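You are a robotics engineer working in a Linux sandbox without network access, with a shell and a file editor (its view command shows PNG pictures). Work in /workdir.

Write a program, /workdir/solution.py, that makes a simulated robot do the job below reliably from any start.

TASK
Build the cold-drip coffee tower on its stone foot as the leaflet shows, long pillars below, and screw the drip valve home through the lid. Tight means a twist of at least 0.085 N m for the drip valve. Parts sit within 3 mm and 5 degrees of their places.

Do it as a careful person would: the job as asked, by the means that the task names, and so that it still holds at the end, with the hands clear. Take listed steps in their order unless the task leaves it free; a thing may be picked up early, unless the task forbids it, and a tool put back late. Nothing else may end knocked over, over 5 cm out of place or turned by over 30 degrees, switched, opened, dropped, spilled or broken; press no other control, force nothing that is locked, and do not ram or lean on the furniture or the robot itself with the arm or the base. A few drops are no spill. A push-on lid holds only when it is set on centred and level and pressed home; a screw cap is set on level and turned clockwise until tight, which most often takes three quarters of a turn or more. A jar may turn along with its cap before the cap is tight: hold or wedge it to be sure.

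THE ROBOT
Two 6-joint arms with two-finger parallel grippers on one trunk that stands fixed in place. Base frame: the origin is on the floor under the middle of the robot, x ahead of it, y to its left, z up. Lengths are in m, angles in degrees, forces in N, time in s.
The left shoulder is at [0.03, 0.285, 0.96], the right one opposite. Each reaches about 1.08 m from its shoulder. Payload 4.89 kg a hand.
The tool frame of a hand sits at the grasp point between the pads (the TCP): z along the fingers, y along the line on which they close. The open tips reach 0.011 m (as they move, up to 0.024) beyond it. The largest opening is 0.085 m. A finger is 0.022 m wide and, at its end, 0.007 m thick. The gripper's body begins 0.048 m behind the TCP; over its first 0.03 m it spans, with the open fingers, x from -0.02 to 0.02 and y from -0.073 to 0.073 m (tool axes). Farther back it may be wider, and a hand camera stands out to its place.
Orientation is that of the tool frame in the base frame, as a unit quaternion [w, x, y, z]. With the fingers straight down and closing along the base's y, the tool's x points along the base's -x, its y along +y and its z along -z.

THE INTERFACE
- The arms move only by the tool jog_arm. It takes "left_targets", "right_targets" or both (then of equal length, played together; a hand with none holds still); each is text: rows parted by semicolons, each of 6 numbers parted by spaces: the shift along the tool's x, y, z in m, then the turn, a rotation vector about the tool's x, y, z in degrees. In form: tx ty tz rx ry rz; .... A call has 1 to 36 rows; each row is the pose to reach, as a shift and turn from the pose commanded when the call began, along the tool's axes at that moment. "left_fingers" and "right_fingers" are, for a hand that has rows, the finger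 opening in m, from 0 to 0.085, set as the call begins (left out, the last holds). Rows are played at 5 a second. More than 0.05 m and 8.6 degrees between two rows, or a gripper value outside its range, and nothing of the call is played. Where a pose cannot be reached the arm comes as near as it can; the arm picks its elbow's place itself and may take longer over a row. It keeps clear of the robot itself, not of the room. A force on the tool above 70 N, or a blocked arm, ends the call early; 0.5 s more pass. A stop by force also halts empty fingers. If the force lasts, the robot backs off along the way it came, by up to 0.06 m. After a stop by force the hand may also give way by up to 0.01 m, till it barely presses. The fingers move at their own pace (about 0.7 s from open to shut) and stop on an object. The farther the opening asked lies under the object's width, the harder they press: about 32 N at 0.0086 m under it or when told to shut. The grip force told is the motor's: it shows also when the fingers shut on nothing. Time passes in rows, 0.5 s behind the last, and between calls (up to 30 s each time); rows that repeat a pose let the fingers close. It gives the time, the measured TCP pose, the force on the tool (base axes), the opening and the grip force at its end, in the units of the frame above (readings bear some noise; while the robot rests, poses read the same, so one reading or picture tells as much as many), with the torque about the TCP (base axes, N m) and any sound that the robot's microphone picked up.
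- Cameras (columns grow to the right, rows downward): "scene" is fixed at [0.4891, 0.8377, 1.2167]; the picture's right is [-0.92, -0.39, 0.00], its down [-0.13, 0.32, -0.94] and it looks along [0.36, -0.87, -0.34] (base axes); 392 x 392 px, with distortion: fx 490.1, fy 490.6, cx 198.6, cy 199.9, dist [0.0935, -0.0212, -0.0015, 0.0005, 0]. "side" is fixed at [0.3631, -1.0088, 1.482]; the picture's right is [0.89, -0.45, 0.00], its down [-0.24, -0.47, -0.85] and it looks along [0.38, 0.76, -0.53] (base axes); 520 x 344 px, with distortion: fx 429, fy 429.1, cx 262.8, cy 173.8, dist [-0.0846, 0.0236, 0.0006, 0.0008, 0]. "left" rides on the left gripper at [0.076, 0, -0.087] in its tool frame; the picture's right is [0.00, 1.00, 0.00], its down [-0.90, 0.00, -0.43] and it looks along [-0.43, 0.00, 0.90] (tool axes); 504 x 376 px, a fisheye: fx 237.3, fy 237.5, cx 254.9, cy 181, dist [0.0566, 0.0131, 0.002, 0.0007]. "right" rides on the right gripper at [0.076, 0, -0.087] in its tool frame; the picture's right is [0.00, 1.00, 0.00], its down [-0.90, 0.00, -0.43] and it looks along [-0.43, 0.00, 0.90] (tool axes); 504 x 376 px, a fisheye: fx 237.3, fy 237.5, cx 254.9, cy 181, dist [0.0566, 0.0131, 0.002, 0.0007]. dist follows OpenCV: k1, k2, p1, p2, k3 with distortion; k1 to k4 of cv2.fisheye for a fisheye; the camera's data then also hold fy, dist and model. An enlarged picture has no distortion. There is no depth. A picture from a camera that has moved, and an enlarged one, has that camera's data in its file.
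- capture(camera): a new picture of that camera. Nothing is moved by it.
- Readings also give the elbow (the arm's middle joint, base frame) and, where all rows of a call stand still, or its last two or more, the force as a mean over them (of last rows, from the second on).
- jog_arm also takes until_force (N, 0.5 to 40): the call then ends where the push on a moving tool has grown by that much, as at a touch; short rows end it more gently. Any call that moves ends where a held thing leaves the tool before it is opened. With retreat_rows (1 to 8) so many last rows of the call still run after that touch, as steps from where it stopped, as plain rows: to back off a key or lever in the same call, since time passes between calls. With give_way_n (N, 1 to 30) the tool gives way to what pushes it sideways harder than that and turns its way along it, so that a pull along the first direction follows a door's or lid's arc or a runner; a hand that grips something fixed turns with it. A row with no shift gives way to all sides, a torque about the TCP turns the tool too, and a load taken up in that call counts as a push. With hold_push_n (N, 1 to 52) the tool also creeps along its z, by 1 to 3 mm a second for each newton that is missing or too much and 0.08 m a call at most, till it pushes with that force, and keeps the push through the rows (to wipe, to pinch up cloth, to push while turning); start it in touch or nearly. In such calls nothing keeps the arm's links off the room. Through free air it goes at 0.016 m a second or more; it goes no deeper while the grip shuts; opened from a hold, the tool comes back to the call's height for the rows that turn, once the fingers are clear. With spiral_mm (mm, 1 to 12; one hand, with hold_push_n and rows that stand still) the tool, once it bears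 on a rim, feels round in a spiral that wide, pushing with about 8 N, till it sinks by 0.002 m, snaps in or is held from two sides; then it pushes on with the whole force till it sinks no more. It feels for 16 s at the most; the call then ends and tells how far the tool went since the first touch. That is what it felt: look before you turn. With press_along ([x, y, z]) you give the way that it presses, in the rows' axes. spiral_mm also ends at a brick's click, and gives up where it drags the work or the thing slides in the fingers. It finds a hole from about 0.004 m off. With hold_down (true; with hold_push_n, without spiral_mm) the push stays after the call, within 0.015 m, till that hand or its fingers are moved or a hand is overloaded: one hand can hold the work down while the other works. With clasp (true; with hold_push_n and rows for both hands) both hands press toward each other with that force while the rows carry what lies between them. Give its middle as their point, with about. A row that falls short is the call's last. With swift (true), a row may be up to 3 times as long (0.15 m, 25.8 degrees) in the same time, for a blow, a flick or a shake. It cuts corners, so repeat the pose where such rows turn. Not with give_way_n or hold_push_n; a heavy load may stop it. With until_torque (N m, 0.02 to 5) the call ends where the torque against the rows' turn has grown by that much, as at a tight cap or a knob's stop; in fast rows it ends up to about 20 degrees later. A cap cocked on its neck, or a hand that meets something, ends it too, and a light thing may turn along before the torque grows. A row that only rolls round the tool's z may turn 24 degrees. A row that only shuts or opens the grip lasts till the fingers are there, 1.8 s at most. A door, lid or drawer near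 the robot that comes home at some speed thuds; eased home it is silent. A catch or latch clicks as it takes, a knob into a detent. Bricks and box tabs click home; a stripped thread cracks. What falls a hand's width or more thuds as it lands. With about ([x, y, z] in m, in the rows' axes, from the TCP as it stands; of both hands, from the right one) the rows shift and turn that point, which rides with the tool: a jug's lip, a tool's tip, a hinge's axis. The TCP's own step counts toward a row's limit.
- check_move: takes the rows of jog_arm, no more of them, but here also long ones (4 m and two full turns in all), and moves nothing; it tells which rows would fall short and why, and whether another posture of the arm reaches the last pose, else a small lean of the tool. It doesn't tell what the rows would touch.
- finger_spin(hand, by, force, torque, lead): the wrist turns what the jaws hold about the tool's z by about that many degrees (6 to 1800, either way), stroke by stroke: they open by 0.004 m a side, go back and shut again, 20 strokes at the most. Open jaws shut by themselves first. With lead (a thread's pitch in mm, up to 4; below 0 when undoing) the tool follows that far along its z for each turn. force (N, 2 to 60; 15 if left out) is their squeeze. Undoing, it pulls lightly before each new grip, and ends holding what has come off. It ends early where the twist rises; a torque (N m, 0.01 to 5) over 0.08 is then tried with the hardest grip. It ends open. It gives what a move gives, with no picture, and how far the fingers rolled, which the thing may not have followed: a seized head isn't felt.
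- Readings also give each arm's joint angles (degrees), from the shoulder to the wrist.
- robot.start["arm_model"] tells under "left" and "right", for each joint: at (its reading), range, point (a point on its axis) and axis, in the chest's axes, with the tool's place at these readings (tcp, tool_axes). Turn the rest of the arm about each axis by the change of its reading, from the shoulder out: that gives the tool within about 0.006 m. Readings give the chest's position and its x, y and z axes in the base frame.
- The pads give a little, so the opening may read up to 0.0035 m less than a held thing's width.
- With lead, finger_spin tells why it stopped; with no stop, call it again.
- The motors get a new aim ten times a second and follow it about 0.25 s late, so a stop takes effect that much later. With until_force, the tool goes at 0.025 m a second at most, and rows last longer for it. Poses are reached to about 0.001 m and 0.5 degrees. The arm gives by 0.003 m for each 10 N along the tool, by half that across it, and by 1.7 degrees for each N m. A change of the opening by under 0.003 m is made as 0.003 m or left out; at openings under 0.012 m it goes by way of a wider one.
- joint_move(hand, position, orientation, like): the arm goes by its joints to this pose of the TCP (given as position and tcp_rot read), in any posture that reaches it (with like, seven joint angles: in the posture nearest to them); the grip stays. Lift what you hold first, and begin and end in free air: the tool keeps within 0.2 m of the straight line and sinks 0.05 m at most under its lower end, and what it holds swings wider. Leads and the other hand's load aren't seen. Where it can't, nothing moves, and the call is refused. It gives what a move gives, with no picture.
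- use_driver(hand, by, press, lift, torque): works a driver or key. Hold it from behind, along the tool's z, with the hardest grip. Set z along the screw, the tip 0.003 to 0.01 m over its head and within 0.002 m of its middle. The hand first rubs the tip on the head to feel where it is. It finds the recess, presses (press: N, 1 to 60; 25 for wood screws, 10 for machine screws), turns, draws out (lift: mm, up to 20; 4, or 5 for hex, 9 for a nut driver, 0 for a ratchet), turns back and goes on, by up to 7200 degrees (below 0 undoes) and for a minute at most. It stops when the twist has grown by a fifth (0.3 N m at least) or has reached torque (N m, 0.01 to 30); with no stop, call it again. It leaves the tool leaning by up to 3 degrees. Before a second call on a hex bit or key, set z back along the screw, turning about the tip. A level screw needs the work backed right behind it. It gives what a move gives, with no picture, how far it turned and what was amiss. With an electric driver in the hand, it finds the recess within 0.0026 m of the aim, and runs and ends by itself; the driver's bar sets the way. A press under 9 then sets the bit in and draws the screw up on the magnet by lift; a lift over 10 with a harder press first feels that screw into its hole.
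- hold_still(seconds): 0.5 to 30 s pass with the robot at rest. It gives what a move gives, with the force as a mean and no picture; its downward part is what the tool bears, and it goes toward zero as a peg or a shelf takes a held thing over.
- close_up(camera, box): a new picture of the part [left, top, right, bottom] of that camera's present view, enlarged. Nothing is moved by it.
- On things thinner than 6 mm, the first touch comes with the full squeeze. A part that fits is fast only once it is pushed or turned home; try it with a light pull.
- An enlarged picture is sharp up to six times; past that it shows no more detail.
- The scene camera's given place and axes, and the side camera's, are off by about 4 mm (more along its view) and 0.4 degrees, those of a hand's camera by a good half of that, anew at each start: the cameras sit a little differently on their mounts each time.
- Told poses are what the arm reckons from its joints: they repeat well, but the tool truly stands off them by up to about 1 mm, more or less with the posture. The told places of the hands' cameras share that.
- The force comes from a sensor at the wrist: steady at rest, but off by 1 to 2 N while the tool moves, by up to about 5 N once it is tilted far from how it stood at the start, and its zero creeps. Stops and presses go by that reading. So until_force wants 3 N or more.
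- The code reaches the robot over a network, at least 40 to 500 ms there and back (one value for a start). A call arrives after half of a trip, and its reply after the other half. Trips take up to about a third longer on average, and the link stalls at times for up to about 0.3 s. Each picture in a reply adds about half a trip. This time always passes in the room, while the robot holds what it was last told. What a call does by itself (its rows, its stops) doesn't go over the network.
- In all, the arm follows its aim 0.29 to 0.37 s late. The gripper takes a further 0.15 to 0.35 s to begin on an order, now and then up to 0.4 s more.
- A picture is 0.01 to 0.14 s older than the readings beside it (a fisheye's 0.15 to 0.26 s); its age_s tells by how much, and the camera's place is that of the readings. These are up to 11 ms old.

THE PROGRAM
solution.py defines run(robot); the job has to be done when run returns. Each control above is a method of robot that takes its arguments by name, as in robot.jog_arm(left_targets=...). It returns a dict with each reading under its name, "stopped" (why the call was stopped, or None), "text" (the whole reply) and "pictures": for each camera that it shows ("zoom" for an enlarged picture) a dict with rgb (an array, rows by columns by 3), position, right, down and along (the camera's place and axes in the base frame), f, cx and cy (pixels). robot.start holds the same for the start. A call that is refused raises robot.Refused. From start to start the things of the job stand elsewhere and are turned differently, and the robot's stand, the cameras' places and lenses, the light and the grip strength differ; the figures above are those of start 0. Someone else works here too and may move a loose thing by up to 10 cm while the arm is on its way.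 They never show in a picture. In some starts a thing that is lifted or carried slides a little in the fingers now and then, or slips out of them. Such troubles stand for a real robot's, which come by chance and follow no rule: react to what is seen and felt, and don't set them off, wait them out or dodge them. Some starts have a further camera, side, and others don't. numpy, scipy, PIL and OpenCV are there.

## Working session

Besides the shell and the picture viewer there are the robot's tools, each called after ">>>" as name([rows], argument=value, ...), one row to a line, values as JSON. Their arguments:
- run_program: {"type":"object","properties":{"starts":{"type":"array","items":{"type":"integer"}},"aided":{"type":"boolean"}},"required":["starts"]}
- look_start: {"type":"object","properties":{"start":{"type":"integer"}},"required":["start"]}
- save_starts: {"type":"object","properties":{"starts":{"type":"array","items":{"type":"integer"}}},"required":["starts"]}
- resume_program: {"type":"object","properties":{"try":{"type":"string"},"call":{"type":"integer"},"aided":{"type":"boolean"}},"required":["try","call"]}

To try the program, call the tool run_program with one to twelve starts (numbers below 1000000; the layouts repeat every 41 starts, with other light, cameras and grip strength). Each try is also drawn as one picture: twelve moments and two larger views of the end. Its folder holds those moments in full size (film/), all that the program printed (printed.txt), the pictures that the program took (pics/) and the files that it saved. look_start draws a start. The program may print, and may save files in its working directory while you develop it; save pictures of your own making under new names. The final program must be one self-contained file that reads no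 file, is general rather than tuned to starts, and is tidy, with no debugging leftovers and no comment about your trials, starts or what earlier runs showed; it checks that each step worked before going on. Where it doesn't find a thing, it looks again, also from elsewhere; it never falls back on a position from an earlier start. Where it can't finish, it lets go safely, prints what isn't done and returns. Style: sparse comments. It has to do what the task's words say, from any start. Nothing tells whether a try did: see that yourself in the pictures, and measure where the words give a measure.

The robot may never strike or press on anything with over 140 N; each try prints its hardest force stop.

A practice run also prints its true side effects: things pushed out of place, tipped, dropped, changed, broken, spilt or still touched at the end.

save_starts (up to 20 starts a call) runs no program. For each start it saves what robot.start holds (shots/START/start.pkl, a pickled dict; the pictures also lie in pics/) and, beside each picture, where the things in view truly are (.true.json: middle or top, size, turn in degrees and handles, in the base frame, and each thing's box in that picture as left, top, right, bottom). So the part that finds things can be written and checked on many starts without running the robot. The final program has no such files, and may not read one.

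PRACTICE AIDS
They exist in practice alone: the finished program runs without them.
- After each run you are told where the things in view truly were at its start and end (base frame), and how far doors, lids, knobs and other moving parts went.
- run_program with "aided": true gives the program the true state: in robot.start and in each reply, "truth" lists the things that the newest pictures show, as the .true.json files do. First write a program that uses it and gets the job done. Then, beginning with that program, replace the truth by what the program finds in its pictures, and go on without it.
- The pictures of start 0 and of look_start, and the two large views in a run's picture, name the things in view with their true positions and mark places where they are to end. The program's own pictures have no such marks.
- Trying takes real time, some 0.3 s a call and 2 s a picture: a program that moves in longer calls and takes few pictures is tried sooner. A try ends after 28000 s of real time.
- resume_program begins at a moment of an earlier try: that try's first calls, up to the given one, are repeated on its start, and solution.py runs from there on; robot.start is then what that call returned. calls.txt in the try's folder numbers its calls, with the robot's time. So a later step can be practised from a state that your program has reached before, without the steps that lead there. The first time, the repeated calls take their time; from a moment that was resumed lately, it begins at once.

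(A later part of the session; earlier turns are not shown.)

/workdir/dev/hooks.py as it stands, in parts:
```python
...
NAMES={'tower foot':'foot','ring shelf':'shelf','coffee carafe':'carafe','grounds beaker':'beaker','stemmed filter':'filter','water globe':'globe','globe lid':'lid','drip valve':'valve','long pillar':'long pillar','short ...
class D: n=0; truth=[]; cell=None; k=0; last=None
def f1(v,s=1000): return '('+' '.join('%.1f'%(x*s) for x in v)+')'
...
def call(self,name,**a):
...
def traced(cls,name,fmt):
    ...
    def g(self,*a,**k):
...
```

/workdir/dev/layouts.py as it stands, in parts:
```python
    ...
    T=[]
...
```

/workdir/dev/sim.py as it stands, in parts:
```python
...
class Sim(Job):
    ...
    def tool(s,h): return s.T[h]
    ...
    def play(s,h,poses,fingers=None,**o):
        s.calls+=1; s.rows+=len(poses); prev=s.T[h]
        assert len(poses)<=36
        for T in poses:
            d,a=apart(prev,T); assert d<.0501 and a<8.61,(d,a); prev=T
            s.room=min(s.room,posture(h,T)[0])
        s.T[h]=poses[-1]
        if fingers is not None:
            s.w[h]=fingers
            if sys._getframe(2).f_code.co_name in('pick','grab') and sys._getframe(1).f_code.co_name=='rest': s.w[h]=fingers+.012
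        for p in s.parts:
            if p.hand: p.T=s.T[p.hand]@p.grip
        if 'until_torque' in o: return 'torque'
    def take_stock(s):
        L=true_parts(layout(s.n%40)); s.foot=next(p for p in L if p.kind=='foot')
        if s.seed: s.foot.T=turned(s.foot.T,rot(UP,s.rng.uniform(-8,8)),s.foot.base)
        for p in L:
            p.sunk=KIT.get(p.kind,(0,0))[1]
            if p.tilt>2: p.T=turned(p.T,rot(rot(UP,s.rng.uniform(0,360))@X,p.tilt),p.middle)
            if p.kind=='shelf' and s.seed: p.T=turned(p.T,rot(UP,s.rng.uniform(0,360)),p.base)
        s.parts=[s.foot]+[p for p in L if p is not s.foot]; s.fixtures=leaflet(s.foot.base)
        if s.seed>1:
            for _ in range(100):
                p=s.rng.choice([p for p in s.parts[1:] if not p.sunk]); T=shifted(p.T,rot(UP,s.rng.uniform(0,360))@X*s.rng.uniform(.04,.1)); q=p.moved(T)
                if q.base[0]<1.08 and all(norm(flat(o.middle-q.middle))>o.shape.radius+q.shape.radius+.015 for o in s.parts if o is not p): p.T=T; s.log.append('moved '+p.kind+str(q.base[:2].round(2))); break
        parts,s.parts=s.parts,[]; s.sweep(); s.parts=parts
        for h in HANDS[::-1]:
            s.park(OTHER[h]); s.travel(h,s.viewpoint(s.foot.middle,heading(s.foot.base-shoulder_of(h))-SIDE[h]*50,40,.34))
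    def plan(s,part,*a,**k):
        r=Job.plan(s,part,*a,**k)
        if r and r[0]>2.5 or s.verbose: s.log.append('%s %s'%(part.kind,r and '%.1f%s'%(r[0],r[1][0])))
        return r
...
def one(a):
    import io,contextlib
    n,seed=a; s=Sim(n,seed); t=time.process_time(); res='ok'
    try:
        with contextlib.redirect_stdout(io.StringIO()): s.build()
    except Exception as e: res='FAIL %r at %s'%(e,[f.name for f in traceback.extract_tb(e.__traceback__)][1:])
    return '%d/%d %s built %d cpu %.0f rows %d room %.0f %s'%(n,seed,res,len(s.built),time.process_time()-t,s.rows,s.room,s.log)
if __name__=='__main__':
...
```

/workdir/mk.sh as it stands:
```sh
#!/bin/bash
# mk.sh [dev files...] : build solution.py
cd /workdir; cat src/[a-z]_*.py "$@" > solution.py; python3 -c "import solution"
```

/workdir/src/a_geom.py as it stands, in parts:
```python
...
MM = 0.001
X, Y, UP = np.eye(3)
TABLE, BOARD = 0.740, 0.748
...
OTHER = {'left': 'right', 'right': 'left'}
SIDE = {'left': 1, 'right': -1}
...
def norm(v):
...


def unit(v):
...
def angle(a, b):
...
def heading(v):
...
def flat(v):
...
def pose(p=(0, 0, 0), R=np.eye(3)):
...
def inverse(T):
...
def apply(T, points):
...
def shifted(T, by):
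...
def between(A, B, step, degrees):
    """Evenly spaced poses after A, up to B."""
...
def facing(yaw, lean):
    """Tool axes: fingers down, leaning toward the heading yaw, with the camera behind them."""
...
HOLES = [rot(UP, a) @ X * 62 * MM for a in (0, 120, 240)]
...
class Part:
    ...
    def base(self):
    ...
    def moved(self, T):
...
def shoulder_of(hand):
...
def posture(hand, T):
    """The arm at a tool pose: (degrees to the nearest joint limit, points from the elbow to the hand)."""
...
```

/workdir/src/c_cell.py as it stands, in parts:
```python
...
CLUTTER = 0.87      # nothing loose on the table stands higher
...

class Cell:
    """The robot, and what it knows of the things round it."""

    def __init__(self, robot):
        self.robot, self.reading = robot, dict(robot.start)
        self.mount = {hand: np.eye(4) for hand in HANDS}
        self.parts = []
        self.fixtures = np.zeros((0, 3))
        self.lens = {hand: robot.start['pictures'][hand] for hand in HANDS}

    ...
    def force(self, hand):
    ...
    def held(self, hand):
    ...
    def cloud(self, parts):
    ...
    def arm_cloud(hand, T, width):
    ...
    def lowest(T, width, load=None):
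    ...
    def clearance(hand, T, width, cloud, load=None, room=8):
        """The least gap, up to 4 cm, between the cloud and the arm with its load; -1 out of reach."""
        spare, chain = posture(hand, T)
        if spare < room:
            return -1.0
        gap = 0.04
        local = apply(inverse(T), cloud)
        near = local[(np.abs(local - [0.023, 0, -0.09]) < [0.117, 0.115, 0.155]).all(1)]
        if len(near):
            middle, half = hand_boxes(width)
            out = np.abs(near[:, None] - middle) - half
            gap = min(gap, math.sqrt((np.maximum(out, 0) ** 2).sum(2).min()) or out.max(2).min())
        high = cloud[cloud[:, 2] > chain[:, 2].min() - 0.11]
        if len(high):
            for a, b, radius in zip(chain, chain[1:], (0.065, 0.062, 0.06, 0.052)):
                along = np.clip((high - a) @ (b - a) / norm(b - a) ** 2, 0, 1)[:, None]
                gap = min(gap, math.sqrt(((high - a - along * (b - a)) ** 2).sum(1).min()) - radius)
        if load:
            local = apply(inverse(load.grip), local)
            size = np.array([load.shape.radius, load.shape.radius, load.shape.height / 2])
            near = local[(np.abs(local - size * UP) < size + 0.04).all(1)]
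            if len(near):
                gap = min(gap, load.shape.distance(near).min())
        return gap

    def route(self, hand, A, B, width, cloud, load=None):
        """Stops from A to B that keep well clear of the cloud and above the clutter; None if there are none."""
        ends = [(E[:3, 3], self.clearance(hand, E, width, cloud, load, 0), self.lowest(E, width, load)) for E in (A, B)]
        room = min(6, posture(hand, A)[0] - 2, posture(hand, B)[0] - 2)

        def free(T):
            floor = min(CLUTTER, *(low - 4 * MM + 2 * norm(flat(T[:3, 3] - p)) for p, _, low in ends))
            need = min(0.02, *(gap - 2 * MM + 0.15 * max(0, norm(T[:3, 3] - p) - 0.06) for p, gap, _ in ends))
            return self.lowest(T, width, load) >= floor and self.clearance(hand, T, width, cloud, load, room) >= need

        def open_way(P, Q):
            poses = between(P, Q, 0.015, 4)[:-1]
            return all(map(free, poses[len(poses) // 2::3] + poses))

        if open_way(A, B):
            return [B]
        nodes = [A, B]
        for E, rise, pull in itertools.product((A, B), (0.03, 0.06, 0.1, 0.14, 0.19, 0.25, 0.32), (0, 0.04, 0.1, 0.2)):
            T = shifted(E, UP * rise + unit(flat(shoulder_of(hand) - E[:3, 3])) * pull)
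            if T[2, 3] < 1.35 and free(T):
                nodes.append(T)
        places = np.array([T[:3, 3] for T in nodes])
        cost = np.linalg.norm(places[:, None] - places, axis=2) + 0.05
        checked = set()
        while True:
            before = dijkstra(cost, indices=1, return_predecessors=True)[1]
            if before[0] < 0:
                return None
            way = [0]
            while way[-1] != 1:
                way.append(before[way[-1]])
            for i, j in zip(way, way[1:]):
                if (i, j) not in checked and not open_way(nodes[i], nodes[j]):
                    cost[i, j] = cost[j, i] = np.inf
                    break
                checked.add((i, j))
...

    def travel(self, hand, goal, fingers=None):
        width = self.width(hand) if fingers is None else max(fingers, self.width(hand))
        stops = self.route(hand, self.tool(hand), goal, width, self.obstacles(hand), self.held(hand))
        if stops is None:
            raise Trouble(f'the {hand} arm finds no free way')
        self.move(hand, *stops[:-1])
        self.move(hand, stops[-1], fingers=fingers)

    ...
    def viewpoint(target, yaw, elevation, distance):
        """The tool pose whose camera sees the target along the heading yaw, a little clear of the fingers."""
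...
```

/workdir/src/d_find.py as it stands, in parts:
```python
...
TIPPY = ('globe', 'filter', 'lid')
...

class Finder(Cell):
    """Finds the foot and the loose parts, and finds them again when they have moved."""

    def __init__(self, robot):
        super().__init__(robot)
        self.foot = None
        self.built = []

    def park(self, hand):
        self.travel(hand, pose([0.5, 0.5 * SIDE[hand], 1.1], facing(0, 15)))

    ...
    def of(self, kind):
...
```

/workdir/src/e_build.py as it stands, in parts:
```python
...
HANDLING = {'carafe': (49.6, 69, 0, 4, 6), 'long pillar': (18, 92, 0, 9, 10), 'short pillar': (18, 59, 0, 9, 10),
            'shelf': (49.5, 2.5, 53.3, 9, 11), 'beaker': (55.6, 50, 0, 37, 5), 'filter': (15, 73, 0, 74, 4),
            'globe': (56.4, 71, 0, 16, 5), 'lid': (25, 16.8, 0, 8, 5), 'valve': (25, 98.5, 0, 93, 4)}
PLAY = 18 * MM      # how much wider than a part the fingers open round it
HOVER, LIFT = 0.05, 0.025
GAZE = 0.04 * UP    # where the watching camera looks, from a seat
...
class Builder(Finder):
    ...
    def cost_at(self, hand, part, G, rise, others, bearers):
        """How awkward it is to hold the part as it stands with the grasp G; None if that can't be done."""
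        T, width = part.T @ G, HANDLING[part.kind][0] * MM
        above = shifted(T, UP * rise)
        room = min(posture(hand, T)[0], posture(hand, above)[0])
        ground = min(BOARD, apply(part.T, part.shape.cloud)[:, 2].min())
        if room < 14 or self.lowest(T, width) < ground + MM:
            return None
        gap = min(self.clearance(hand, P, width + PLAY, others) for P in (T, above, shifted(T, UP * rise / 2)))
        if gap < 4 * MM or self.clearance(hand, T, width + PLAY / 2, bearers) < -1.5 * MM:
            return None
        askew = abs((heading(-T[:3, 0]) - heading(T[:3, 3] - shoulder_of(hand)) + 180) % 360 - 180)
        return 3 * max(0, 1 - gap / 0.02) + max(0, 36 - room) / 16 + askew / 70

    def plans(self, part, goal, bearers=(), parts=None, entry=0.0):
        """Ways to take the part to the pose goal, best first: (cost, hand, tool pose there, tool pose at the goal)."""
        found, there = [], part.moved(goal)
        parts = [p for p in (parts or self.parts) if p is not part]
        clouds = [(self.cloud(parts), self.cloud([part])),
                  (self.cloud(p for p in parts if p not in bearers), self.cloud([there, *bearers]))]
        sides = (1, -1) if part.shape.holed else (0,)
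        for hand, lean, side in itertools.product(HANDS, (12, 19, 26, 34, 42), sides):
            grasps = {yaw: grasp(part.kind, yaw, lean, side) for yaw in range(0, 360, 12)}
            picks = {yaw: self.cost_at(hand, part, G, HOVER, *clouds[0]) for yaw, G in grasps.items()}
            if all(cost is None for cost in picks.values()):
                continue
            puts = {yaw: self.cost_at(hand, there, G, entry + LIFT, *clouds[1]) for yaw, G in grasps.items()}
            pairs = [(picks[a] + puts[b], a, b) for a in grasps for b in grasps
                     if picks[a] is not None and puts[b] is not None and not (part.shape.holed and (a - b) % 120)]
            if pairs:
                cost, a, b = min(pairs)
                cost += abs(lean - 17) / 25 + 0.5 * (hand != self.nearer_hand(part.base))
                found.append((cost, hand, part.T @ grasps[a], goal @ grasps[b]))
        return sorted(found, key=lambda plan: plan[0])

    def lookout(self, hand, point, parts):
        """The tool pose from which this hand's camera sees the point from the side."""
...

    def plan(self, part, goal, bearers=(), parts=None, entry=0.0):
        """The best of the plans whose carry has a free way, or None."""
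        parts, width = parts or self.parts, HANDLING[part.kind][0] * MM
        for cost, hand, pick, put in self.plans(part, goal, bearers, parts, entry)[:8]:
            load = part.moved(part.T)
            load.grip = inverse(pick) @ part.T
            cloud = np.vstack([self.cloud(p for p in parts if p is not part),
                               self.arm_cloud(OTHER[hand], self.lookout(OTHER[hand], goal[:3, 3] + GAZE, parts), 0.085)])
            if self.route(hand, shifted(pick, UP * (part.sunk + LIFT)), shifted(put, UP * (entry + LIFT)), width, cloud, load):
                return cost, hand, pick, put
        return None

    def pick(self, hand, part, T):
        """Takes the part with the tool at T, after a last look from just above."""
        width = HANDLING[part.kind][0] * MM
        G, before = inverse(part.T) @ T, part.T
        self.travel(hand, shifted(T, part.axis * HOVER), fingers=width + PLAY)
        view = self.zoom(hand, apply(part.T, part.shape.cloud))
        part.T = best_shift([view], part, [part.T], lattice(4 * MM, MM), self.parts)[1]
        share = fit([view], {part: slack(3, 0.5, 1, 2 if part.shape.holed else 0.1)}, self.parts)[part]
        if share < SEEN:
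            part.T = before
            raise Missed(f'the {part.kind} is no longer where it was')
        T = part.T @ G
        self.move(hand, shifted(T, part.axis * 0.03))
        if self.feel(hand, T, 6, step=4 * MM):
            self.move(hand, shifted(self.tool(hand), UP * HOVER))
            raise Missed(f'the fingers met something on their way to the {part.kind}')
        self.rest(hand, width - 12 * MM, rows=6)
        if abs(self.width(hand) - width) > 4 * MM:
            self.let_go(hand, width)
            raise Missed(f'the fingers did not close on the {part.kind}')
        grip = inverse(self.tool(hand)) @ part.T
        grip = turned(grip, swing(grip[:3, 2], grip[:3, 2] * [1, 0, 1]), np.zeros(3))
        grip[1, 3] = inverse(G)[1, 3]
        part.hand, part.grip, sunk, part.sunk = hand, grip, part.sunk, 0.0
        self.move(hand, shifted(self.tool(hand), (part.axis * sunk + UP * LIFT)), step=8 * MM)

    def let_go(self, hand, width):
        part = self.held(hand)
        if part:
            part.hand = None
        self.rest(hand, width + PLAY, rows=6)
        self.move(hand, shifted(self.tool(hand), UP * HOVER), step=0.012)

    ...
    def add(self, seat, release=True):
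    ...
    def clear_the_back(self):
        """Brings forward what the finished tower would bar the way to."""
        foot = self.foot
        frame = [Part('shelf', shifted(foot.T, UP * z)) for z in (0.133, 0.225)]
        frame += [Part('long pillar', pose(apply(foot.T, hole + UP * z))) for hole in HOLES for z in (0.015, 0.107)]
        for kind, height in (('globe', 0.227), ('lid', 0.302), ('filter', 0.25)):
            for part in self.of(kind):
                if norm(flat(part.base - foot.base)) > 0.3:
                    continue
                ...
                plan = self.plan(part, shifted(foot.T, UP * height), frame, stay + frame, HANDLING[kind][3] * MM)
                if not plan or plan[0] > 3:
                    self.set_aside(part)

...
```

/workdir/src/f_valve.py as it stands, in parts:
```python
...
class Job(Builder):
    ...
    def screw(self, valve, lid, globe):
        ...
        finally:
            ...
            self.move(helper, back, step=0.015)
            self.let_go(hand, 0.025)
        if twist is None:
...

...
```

```bash
cd /workdir; python3 - <<'EOF'
s=open('src/c_cell.py').read()
s=s.replace("        if spare < room:\n","        if chain is None or spare < room:\n")
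open('src/c_cell.py','w').write(s)
s=open('src/e_build.py').read()
s=s.replace('''        above = shifted(T, UP * rise)
''','''        above = shifted(T, part.axis * rise)
''').replace("shifted(T, UP * rise / 2)","shifted(T, part.axis * rise / 2)")
open('src/e_build.py','w').write(s)
EOF
export OMP_NUM_THREADS=1 OPENBLAS_NUM_THREADS=1; time python3 dev/sim.py 0 | cut -c1-250
```

```text
0/0 ok built 14 cpu 22 rows 2258 room 29 []
1/0 ok built 14 cpu 25 rows 2270 room 29 []
2/0 ok built 14 cpu 25 rows 2240 room 16 []
3/0 ok built 14 cpu 23 rows 2295 room -1 []
4/0 ok built 14 cpu 26 rows 2239 room 28 []
5/0 ok built 14 cpu 27 rows 2240 room 23 []
6/0 FAIL Trouble('the right arm finds no free way') at ['build', 'add', 'fetch', 'pick', 'travel'] built 11 cpu 23 rows 1619 room 32 []
7/0 FAIL Trouble('no hand gets at the globe') at ['build', 'clear_the_back', 'set_aside', 'set_aside', 'fetch'] built 0 cpu 0 rows 255 room 22 ['ASIDE globe']
8/0 ok built 14 cpu 28 rows 2223 room 11 []
9/0 ok built 14 cpu 29 rows 2437 room 23 ['ASIDE globe']
10/0 ok built 14 cpu 25 rows 2279 room 29 []
11/0 ok built 14 cpu 27 rows 2238 room 27 []
12/0 ok built 14 cpu 26 rows 2276 room 22 []
13/0 ok built 14 cpu 27 rows 2275 room 26 []
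14/0 ok built 14 cpu 27 rows 2273 room 16 []
15/0 ok built 14 cpu 25 rows 2256 room 29 []
16/0 ok built 14 cpu 28 rows 2273 room 29 []
17/0 ok built 14 cpu 25 rows 2273 room 16 []
18/0 ok built 14 cpu 25 rows 2285 room 25 []
19/0 ok built 14 cpu 24 rows 2252 room 23 []
20/0 ok built 14 cpu 27 rows 2264 room 16 []
21/0 FAIL Trouble('the left arm finds no free way') at ['build', 'add', 'fetch', 'pick', 'travel'] built 11 cpu 23 rows 1620 room 23 []
22/0 ok built 14 cpu 25 rows 2318 room 17 ['filter 3.3r']
23/0 ok built 14 cpu 29 rows 2229 room 9 []
24/0 ok built 14 cpu 30 rows 2464 room 18 ['ASIDE globe']
25/0 ok built 14 cpu 27 rows 2245 room 15 []
26/0 ok built 14 cpu 23 rows 2284 room 19 []
27/0 ok built 14 cpu 19 rows 2250 room 19 []
28/0 ok built 14 cpu 19 rows 2263 room 29 []
29/0 ok built 14 cpu 19 rows 2252 room 32 []
30/0 ok built 14 cpu 17 rows 2479 room 18 ['ASIDE globe']
31/0 ok built 14 cpu 20 rows 2463 room 18 ['ASIDE globe']
32/0 ok built 14 cpu 21 rows 2437 room 23 ['ASIDE globe']
33/0 ok built 14 cpu 20 rows 2250 room 19 []
34/0 ok built 14 cpu 16 rows 2285 room 17 []
35/0 FAIL Trouble('the left arm finds no free way') at ['build', 'add', 'fetch', 'pick', 'travel'] built 11 cpu 17 rows 1610 room 29 []
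36/0 ok built 14 cpu 19 rows 2281 room 29 []
37/0 FAIL Trouble('the right arm finds no free way') at ['build', 'add', 'fetch', 'pick', 'travel'] built 11 cpu 17 rows 1607 room 33 []
38/0 FAIL Trouble('the left arm finds no free way') at ['build', 'add', 'fetch', 'pick', 'travel'] built 11 cpu 17 rows 1651 room 27 ['globe 2.8l', 'globe 2.8l']
39/0 FAIL Trouble('the right arm finds no free way') at ['build', 'add', 'fetch', 'pick', 'travel'] built 11 cpu 16 rows 1611 room 20 ['globe 3.0r', 'globe 3.0r']
real	7m44.855s
user	15m8.489s
sys	0m1.194s
```

```bash
cd /workdir; cat > dev/s1.py <<'EOF'
import sys; sys.argv=sys.argv
exec(open('/workdir/dev/sim.py').read().split("if __name__")[0])
n=int(sys.argv[1]); s=Sim(n,0,True); s.take_stock()
foot=s.foot; g=s.of('globe')[0]
frame = [Part('shelf', shifted(foot.T, UP * z)) for z in (0.133, 0.225)]
frame += [Part('long pillar', pose(apply(foot.T, hole + UP * z))) for hole in HOLES for z in (0.015, 0.107)]
stay=[p for p in s.parts if p.kind in TIPPY or p is foot]
print('foot',foot.base,'globe',g.base,g.tilt)
for c,h,pick,put in s.plans(g,shifted(foot.T,UP*.227),frame,stay+frame,.016)[:6]:
    B=shifted(pick,g.axis*HOVER); cloud=s.cloud(stay+frame)
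    A=s.lookout(h,foot.base+UP*.27,stay+frame)
    r=s.route(h,A,B,.075,cloud)
    print('%.1f'%c,h,'yaw %.0f lean %.0f room %.0f %.0f gap %.3f low %.3f'%(heading(-pick[:3,0]),angle(pick[:3,2],-UP),posture(h,pick)[0],posture(h,B)[0],s.clearance(h,B,.075,cloud),s.lowest(B,.075)),r and len(r))
for y in (.14,.26,.02,-.14):
    spot=np.array([.57,foot.base[1]+y,TABLE]); P=s.plans(g,pose(spot))
    print(y,[('%.1f'%c,h) for c,h,_,_ in P[:4]], s.plan(g,pose(spot)) is not None)
EOF
export OMP_NUM_THREADS=1; for n in 6 21 35 7; do python3 dev/s1.py $n; done
```

```text
foot [ 0.785 -0.13   0.74 ] globe [ 0.946  -0.157   0.7399] 0
1.8 right yaw 81 lean 34 room 39 37 gap 0.023 low 0.865 None
1.9 right yaw 81 lean 26 room 34 31 gap 0.023 low 0.865 None
2.1 right yaw 81 lean 19 room 28 24 gap 0.022 low 0.866 None
2.2 right yaw 81 lean 42 room 33 33 gap 0.023 low 0.865 None
2.6 right yaw 69 lean 12 room 27 22 gap 0.018 low 0.866 None
0.14 [('0.2', 'right'), ('0.5', 'right'), ('0.5', 'right'), ('0.8', 'right')] True
0.26 [('0.2', 'right'), ('0.4', 'right'), ('0.5', 'right'), ('0.8', 'right')] True
0.02 [('0.2', 'right'), ('0.5', 'right'), ('0.5', 'right'), ('0.9', 'right')] True
-0.14 [('0.4', 'right'), ('0.5', 'right'), ('0.9', 'right'), ('1.5', 'right')] True
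foot [0.785 0.02  0.74 ] globe [0.95   0.04   0.7399] 0
2.0 left yaw -71 lean 34 room 35 33 gap 0.018 low 0.865 None
2.2 left yaw -71 lean 42 room 38 38 gap 0.017 low 0.865 None
2.4 left yaw -71 lean 26 room 26 22 gap 0.019 low 0.865 None
4.3 left yaw -59 lean 19 room 21 16 gap 0.011 low 0.866 None
4.5 right yaw 73 lean 42 room 28 27 gap 0.010 low 0.865 None
0.14 [('0.4', 'left'), ('0.7', 'left'), ('1.0', 'left'), ('1.2', 'right')] True
0.26 [('0.9', 'left'), ('0.9', 'left'), ('1.3', 'right'), ('1.5', 'left')] True
0.02 [('0.4', 'left'), ('0.7', 'left'), ('0.7', 'left'), ('1.0', 'left')] True
-0.14 [('0.4', 'left'), ('0.7', 'left'), ('0.7', 'left'), ('1.0', 'left')] True
foot [0.785 0.02  0.74 ] globe [0.945  0.057  0.7399] 0
1.9 left yaw -78 lean 34 room 34 31 gap 0.024 low 0.865 None
1.9 left yaw -66 lean 26 room 34 32 gap 0.018 low 0.865 None
1.9 left yaw -78 lean 42 room 35 35 gap 0.025 low 0.865 2
2.4 left yaw -66 lean 19 room 24 19 gap 0.019 low 0.866 None
5.5 right yaw 78 lean 42 room 21 19 gap 0.007 low 0.865 None
0.14 [('0.4', 'left'), ('0.5', 'left'), ('1.1', 'left'), ('1.2', 'right')] True
0.26 [('0.6', 'left'), ('0.9', 'left'), ('1.3', 'right'), ('1.6', 'left')] True
0.02 [('0.4', 'left'), ('0.4', 'left'), ('0.8', 'left'), ('1.1', 'left')] True
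-0.14 [('0.4', 'left'), ('0.4', 'left'), ('0.8', 'left'), ('1.1', 'left')] True
foot [ 0.835 -0.08   0.74 ] globe [0.97937187 0.02055441 0.74630045] 15
0.14 [] False
0.26 [] False
0.02 [] False
-0.14 [] False
```

```bash
cd /workdir; python3 - <<'EOF'
s=open('src/c_cell.py').read()
old=s[s.index("    def route(self"):s.index("    def travel(self")]
new='''    def route(self, hand, A, B, width, cloud, load=None):
        """Stops from A to B that keep well clear of the cloud and above the clutter; None if there are none."""
        ends = [(E[:3, 3], self.clearance(hand, E, width, cloud, load, 0), self.lowest(E, width, load)) for E in (A, B)]
        room = min(12, posture(hand, A)[0] - 2, posture(hand, B)[0] - 2)

        def free(T):
            floor = min(CLUTTER, *(low - 4 * MM + 1.2 * norm(flat(T[:3, 3] - p)) for p, _, low in ends))
            need = min(0.02, *(gap - 2 * MM + 0.15 * max(0, norm(T[:3, 3] - p) - 0.06) for p, gap, _ in ends))
            return self.lowest(T, width, load) >= floor and self.clearance(hand, T, width, cloud, load, room) >= need

        def open_way(P, Q):
            poses = between(P, Q, 0.015, 4)[:-1]
            return all(map(free, poses[len(poses) // 2::3] + poses))

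        if open_way(A, B):
            return [B]
        nodes = [A, B]
        for pulls in (((0, 0), (0.04, 0), (0.1, 0), (0.2, 0)), ((0, 0.06), (0, 0.13), (0, 0.22), (0.06, 0.1), (0.15, 0.2))):
            for E, rise, (inward, back) in itertools.product((A, B), (0.03, 0.06, 0.1, 0.14, 0.19, 0.25, 0.32), pulls):
                T = shifted(E, UP * rise + unit(flat(shoulder_of(hand) - E[:3, 3])) * inward - unit(flat(E[:3, 2])) * back)
                if T[2, 3] < 1.35 and free(T):
                    nodes.append(T)
            stops = shortest_way(nodes, open_way)
            if stops:
                return stops
        return None

'''
s=s.replace(old,new)
s=s.replace('''class Cell:
''','''def shortest_way(nodes, open_way):
    """The poses after the first on a short way to the second. Legs are tested only once they are needed."""
    places = np.array([T[:3, 3] for T in nodes])
    cost, checked = np.linalg.norm(places[:, None] - places, axis=2) + 0.05, set()
    for _ in range(600):
        before = dijkstra(cost, indices=1, return_predecessors=True)[1]
        if before[0] < 0:
            break
        way = [0]
        while way[-1] != 1:
            way.append(before[way[-1]])
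        for i, j in zip(way, way[1:]):
            if (i, j) not in checked and not open_way(nodes[i], nodes[j]):
                cost[i, j] = cost[j, i] = np.inf
                break
            checked.add((i, j))
        else:
            return [nodes[k] for k in way[1:]]
    return None


class Cell:
''')
open('src/c_cell.py','w').write(s)
s=open('src/e_build.py').read()
s=s.replace("(12, 19, 26, 34, 42), sides","(12, 19, 26, 34, 42, 51, 60), sides")
old=s[s.index("    def plan(self"):s.index("    def pick(self, hand")]
new='''    def plan(self, part, goal, bearers=(), parts=None, entry=0.0):
        """The best of the plans that has free ways to the part and on to the goal, or None."""
        parts, width = parts or self.parts, HANDLING[part.kind][0] * MM
        for cost, hand, pick, put in self.plans(part, goal, bearers, parts, entry)[:8]:
            load = part.moved(part.T)
            load.grip = inverse(pick) @ part.T
            cloud = np.vstack([self.cloud(p for p in parts if p is not part),
                               self.arm_cloud(OTHER[hand], self.lookout(OTHER[hand], goal[:3, 3] + GAZE, parts), 0.085)])
            if (self.route(hand, parking(hand), shifted(pick, part.axis * HOVER), width + PLAY, cloud) and
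                    self.route(hand, shifted(pick, UP * (part.sunk + LIFT)), shifted(put, UP * (entry + LIFT)), width, cloud, load)):
                return cost, hand, pick, put
        return None

'''
s=s.replace(old,new).replace("plan[0] > 3:","plan[0] > 1.6:")
open('src/e_build.py','w').write(s)
s=open('src/d_find.py').read()
s=s.replace("self.travel(hand, pose([0.5, 0.5 * SIDE[hand], 1.1], facing(0, 15)))","self.travel(hand, parking(hand))")
s=s.replace('''class Finder(Cell):''','''def parking(hand):
    return pose([0.5, 0.5 * SIDE[hand], 1.1], facing(0, 15))


class Finder(Cell):''')
open('src/d_find.py','w').write(s)
s=open('dev/sim.py').read()
s=s.replace("s.room=min(s.room,posture(h,T)[0])","r=posture(h,T)[0]\n            if r<s.room: s.room=r; s.where='/'.join(f.name for f in traceback.extract_stack()[-5:-1])")
s=s.replace("s.rows,s.room,s.log)","s.rows,s.room,s.log)+(s.where if s.room<12 else '')")
s=s.replace("s.park(OTHER[h]); s.travel(h,s.viewpoint(s.foot.middle,heading(s.foot.base-shoulder_of(h))-SIDE[h]*50,40,.34))","s.park(OTHER[h]); s.travel(h,s.viewpoint(s.foot.middle,heading(s.foot.base-shoulder_of(h))-SIDE[h]*10,48,.34))")
s=s.replace("r[0]>2.5","r[0]>1.6")
open('dev/sim.py','w').write(s)
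EOF
export OMP_NUM_THREADS=1 OPENBLAS_NUM_THREADS=1; time python3 dev/sim.py 1 3 6 7 8 21 22 23 30 35 37 38 39 | cut -c1-250
```

```text
3/1 ok built 14 cpu 29 rows 2461 room -1 ['globe 1.7l', 'ASIDE globe']build/screw/let_go/move
6/1 ok built 14 cpu 33 rows 2419 room 14 ['globe 1.9r', 'ASIDE globe']
7/1 ok built 14 cpu 35 rows 2432 room 18 ['globe 2.1l', 'ASIDE globe']
8/1 ok built 14 cpu 38 rows 2208 room 11 []build/screw/let_go/move
21/1 ok built 14 cpu 35 rows 2424 room 23 ['globe 1.9l', 'ASIDE globe']
22/1 ok built 14 cpu 27 rows 2273 room 17 []
23/1 ok built 14 cpu 38 rows 2219 room 11 []build/screw/let_go/move
30/1 ok built 14 cpu 36 rows 2449 room 18 ['globe 4.3l', 'ASIDE globe']
35/1 ok built 14 cpu 42 rows 2408 room 23 ['globe 1.9l', 'ASIDE globe']
37/1 ok built 14 cpu 40 rows 2442 room 18 ['globe 2.1r', 'ASIDE globe']
38/1 ok built 14 cpu 38 rows 2430 room 11 ['globe 2.7r', 'ASIDE globe']build/screw/let_go/move
39/1 ok built 14 cpu 37 rows 2437 room 20 ['globe 3.0r', 'ASIDE globe']
real	3m37.492s
user	7m7.115s
sys	0m0.954s
```

```bash
cd /workdir; python3 - <<'EOF'
s=open('src/e_build.py').read()
s=s.replace('''    def let_go(self, hand, width):''','''    def let_go(self, hand, width, rise=HOVER):''').replace("shifted(self.tool(hand), UP * HOVER), step=0.012)","shifted(self.tool(hand), UP * rise), step=0.012)")
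open('src/e_build.py','w').write(s)
s=open('src/f_valve.py').read()
s=s.replace("self.let_go(hand, 0.025)","self.let_go(hand, 0.025, rise=0.018)")
open('src/f_valve.py','w').write(s)
s=open('dev/hooks.py').read()
s+='''
_play=Cell.play
def play(self,hand,*a,**k):
    p=self.held(hand); w=self.width(hand)
    try: r=_play(self,hand,*a,**k)
    except Slipped as e:
        print('!!! #%d SLIP %s tool%s w %.1f'%(D.n,e,f1(self.tool(hand)[:3,3]),self.width(hand)*1000))
        for c in ('scene',hand): self.call('capture',camera=c)
        for t in D.truth:
            if NAMES.get(t['name'])==p.kind: print('   ',t['name'],t['centre'],t['tilt'],t['yaw'])
        raise
    return r
Cell.play=play
_tw=Job.tighten
def tighten(self,*a):
    r=_tw(self,*a); print('#%d tighten -> %s'%(D.n,r)); return r
Job.tighten=tighten
traced(Job,'bear_down',lambda s,h,T:'%s F%s w%.1f'%(h,f1(s.force(h),1),s.width(h)*1000))
def quiet(f):
    import traceback
    def g(robot):
        out=sys.stdout; log=open('log.txt','w'); sys.stdout=log
        try: f(robot)
        except Exception: traceback.print_exc(file=log); print('EXC',traceback.format_exc().strip().split('\\n')[-1][:200],file=out)
        finally:
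            sys.stdout=out; log.close()
            L=open('log.txt').read().split('\\n')
            print('\\n'.join([l[:150] for l in L if l[:1] not in '# ' and not l.startswith('Traceback') and not l.startswith('<run')][-6:]))
    return g
run=quiet(run)
'''
open('dev/hooks.py','w').write(s)
EOF
./mk.sh dev/hooks.py
```

```text
(no output)
```

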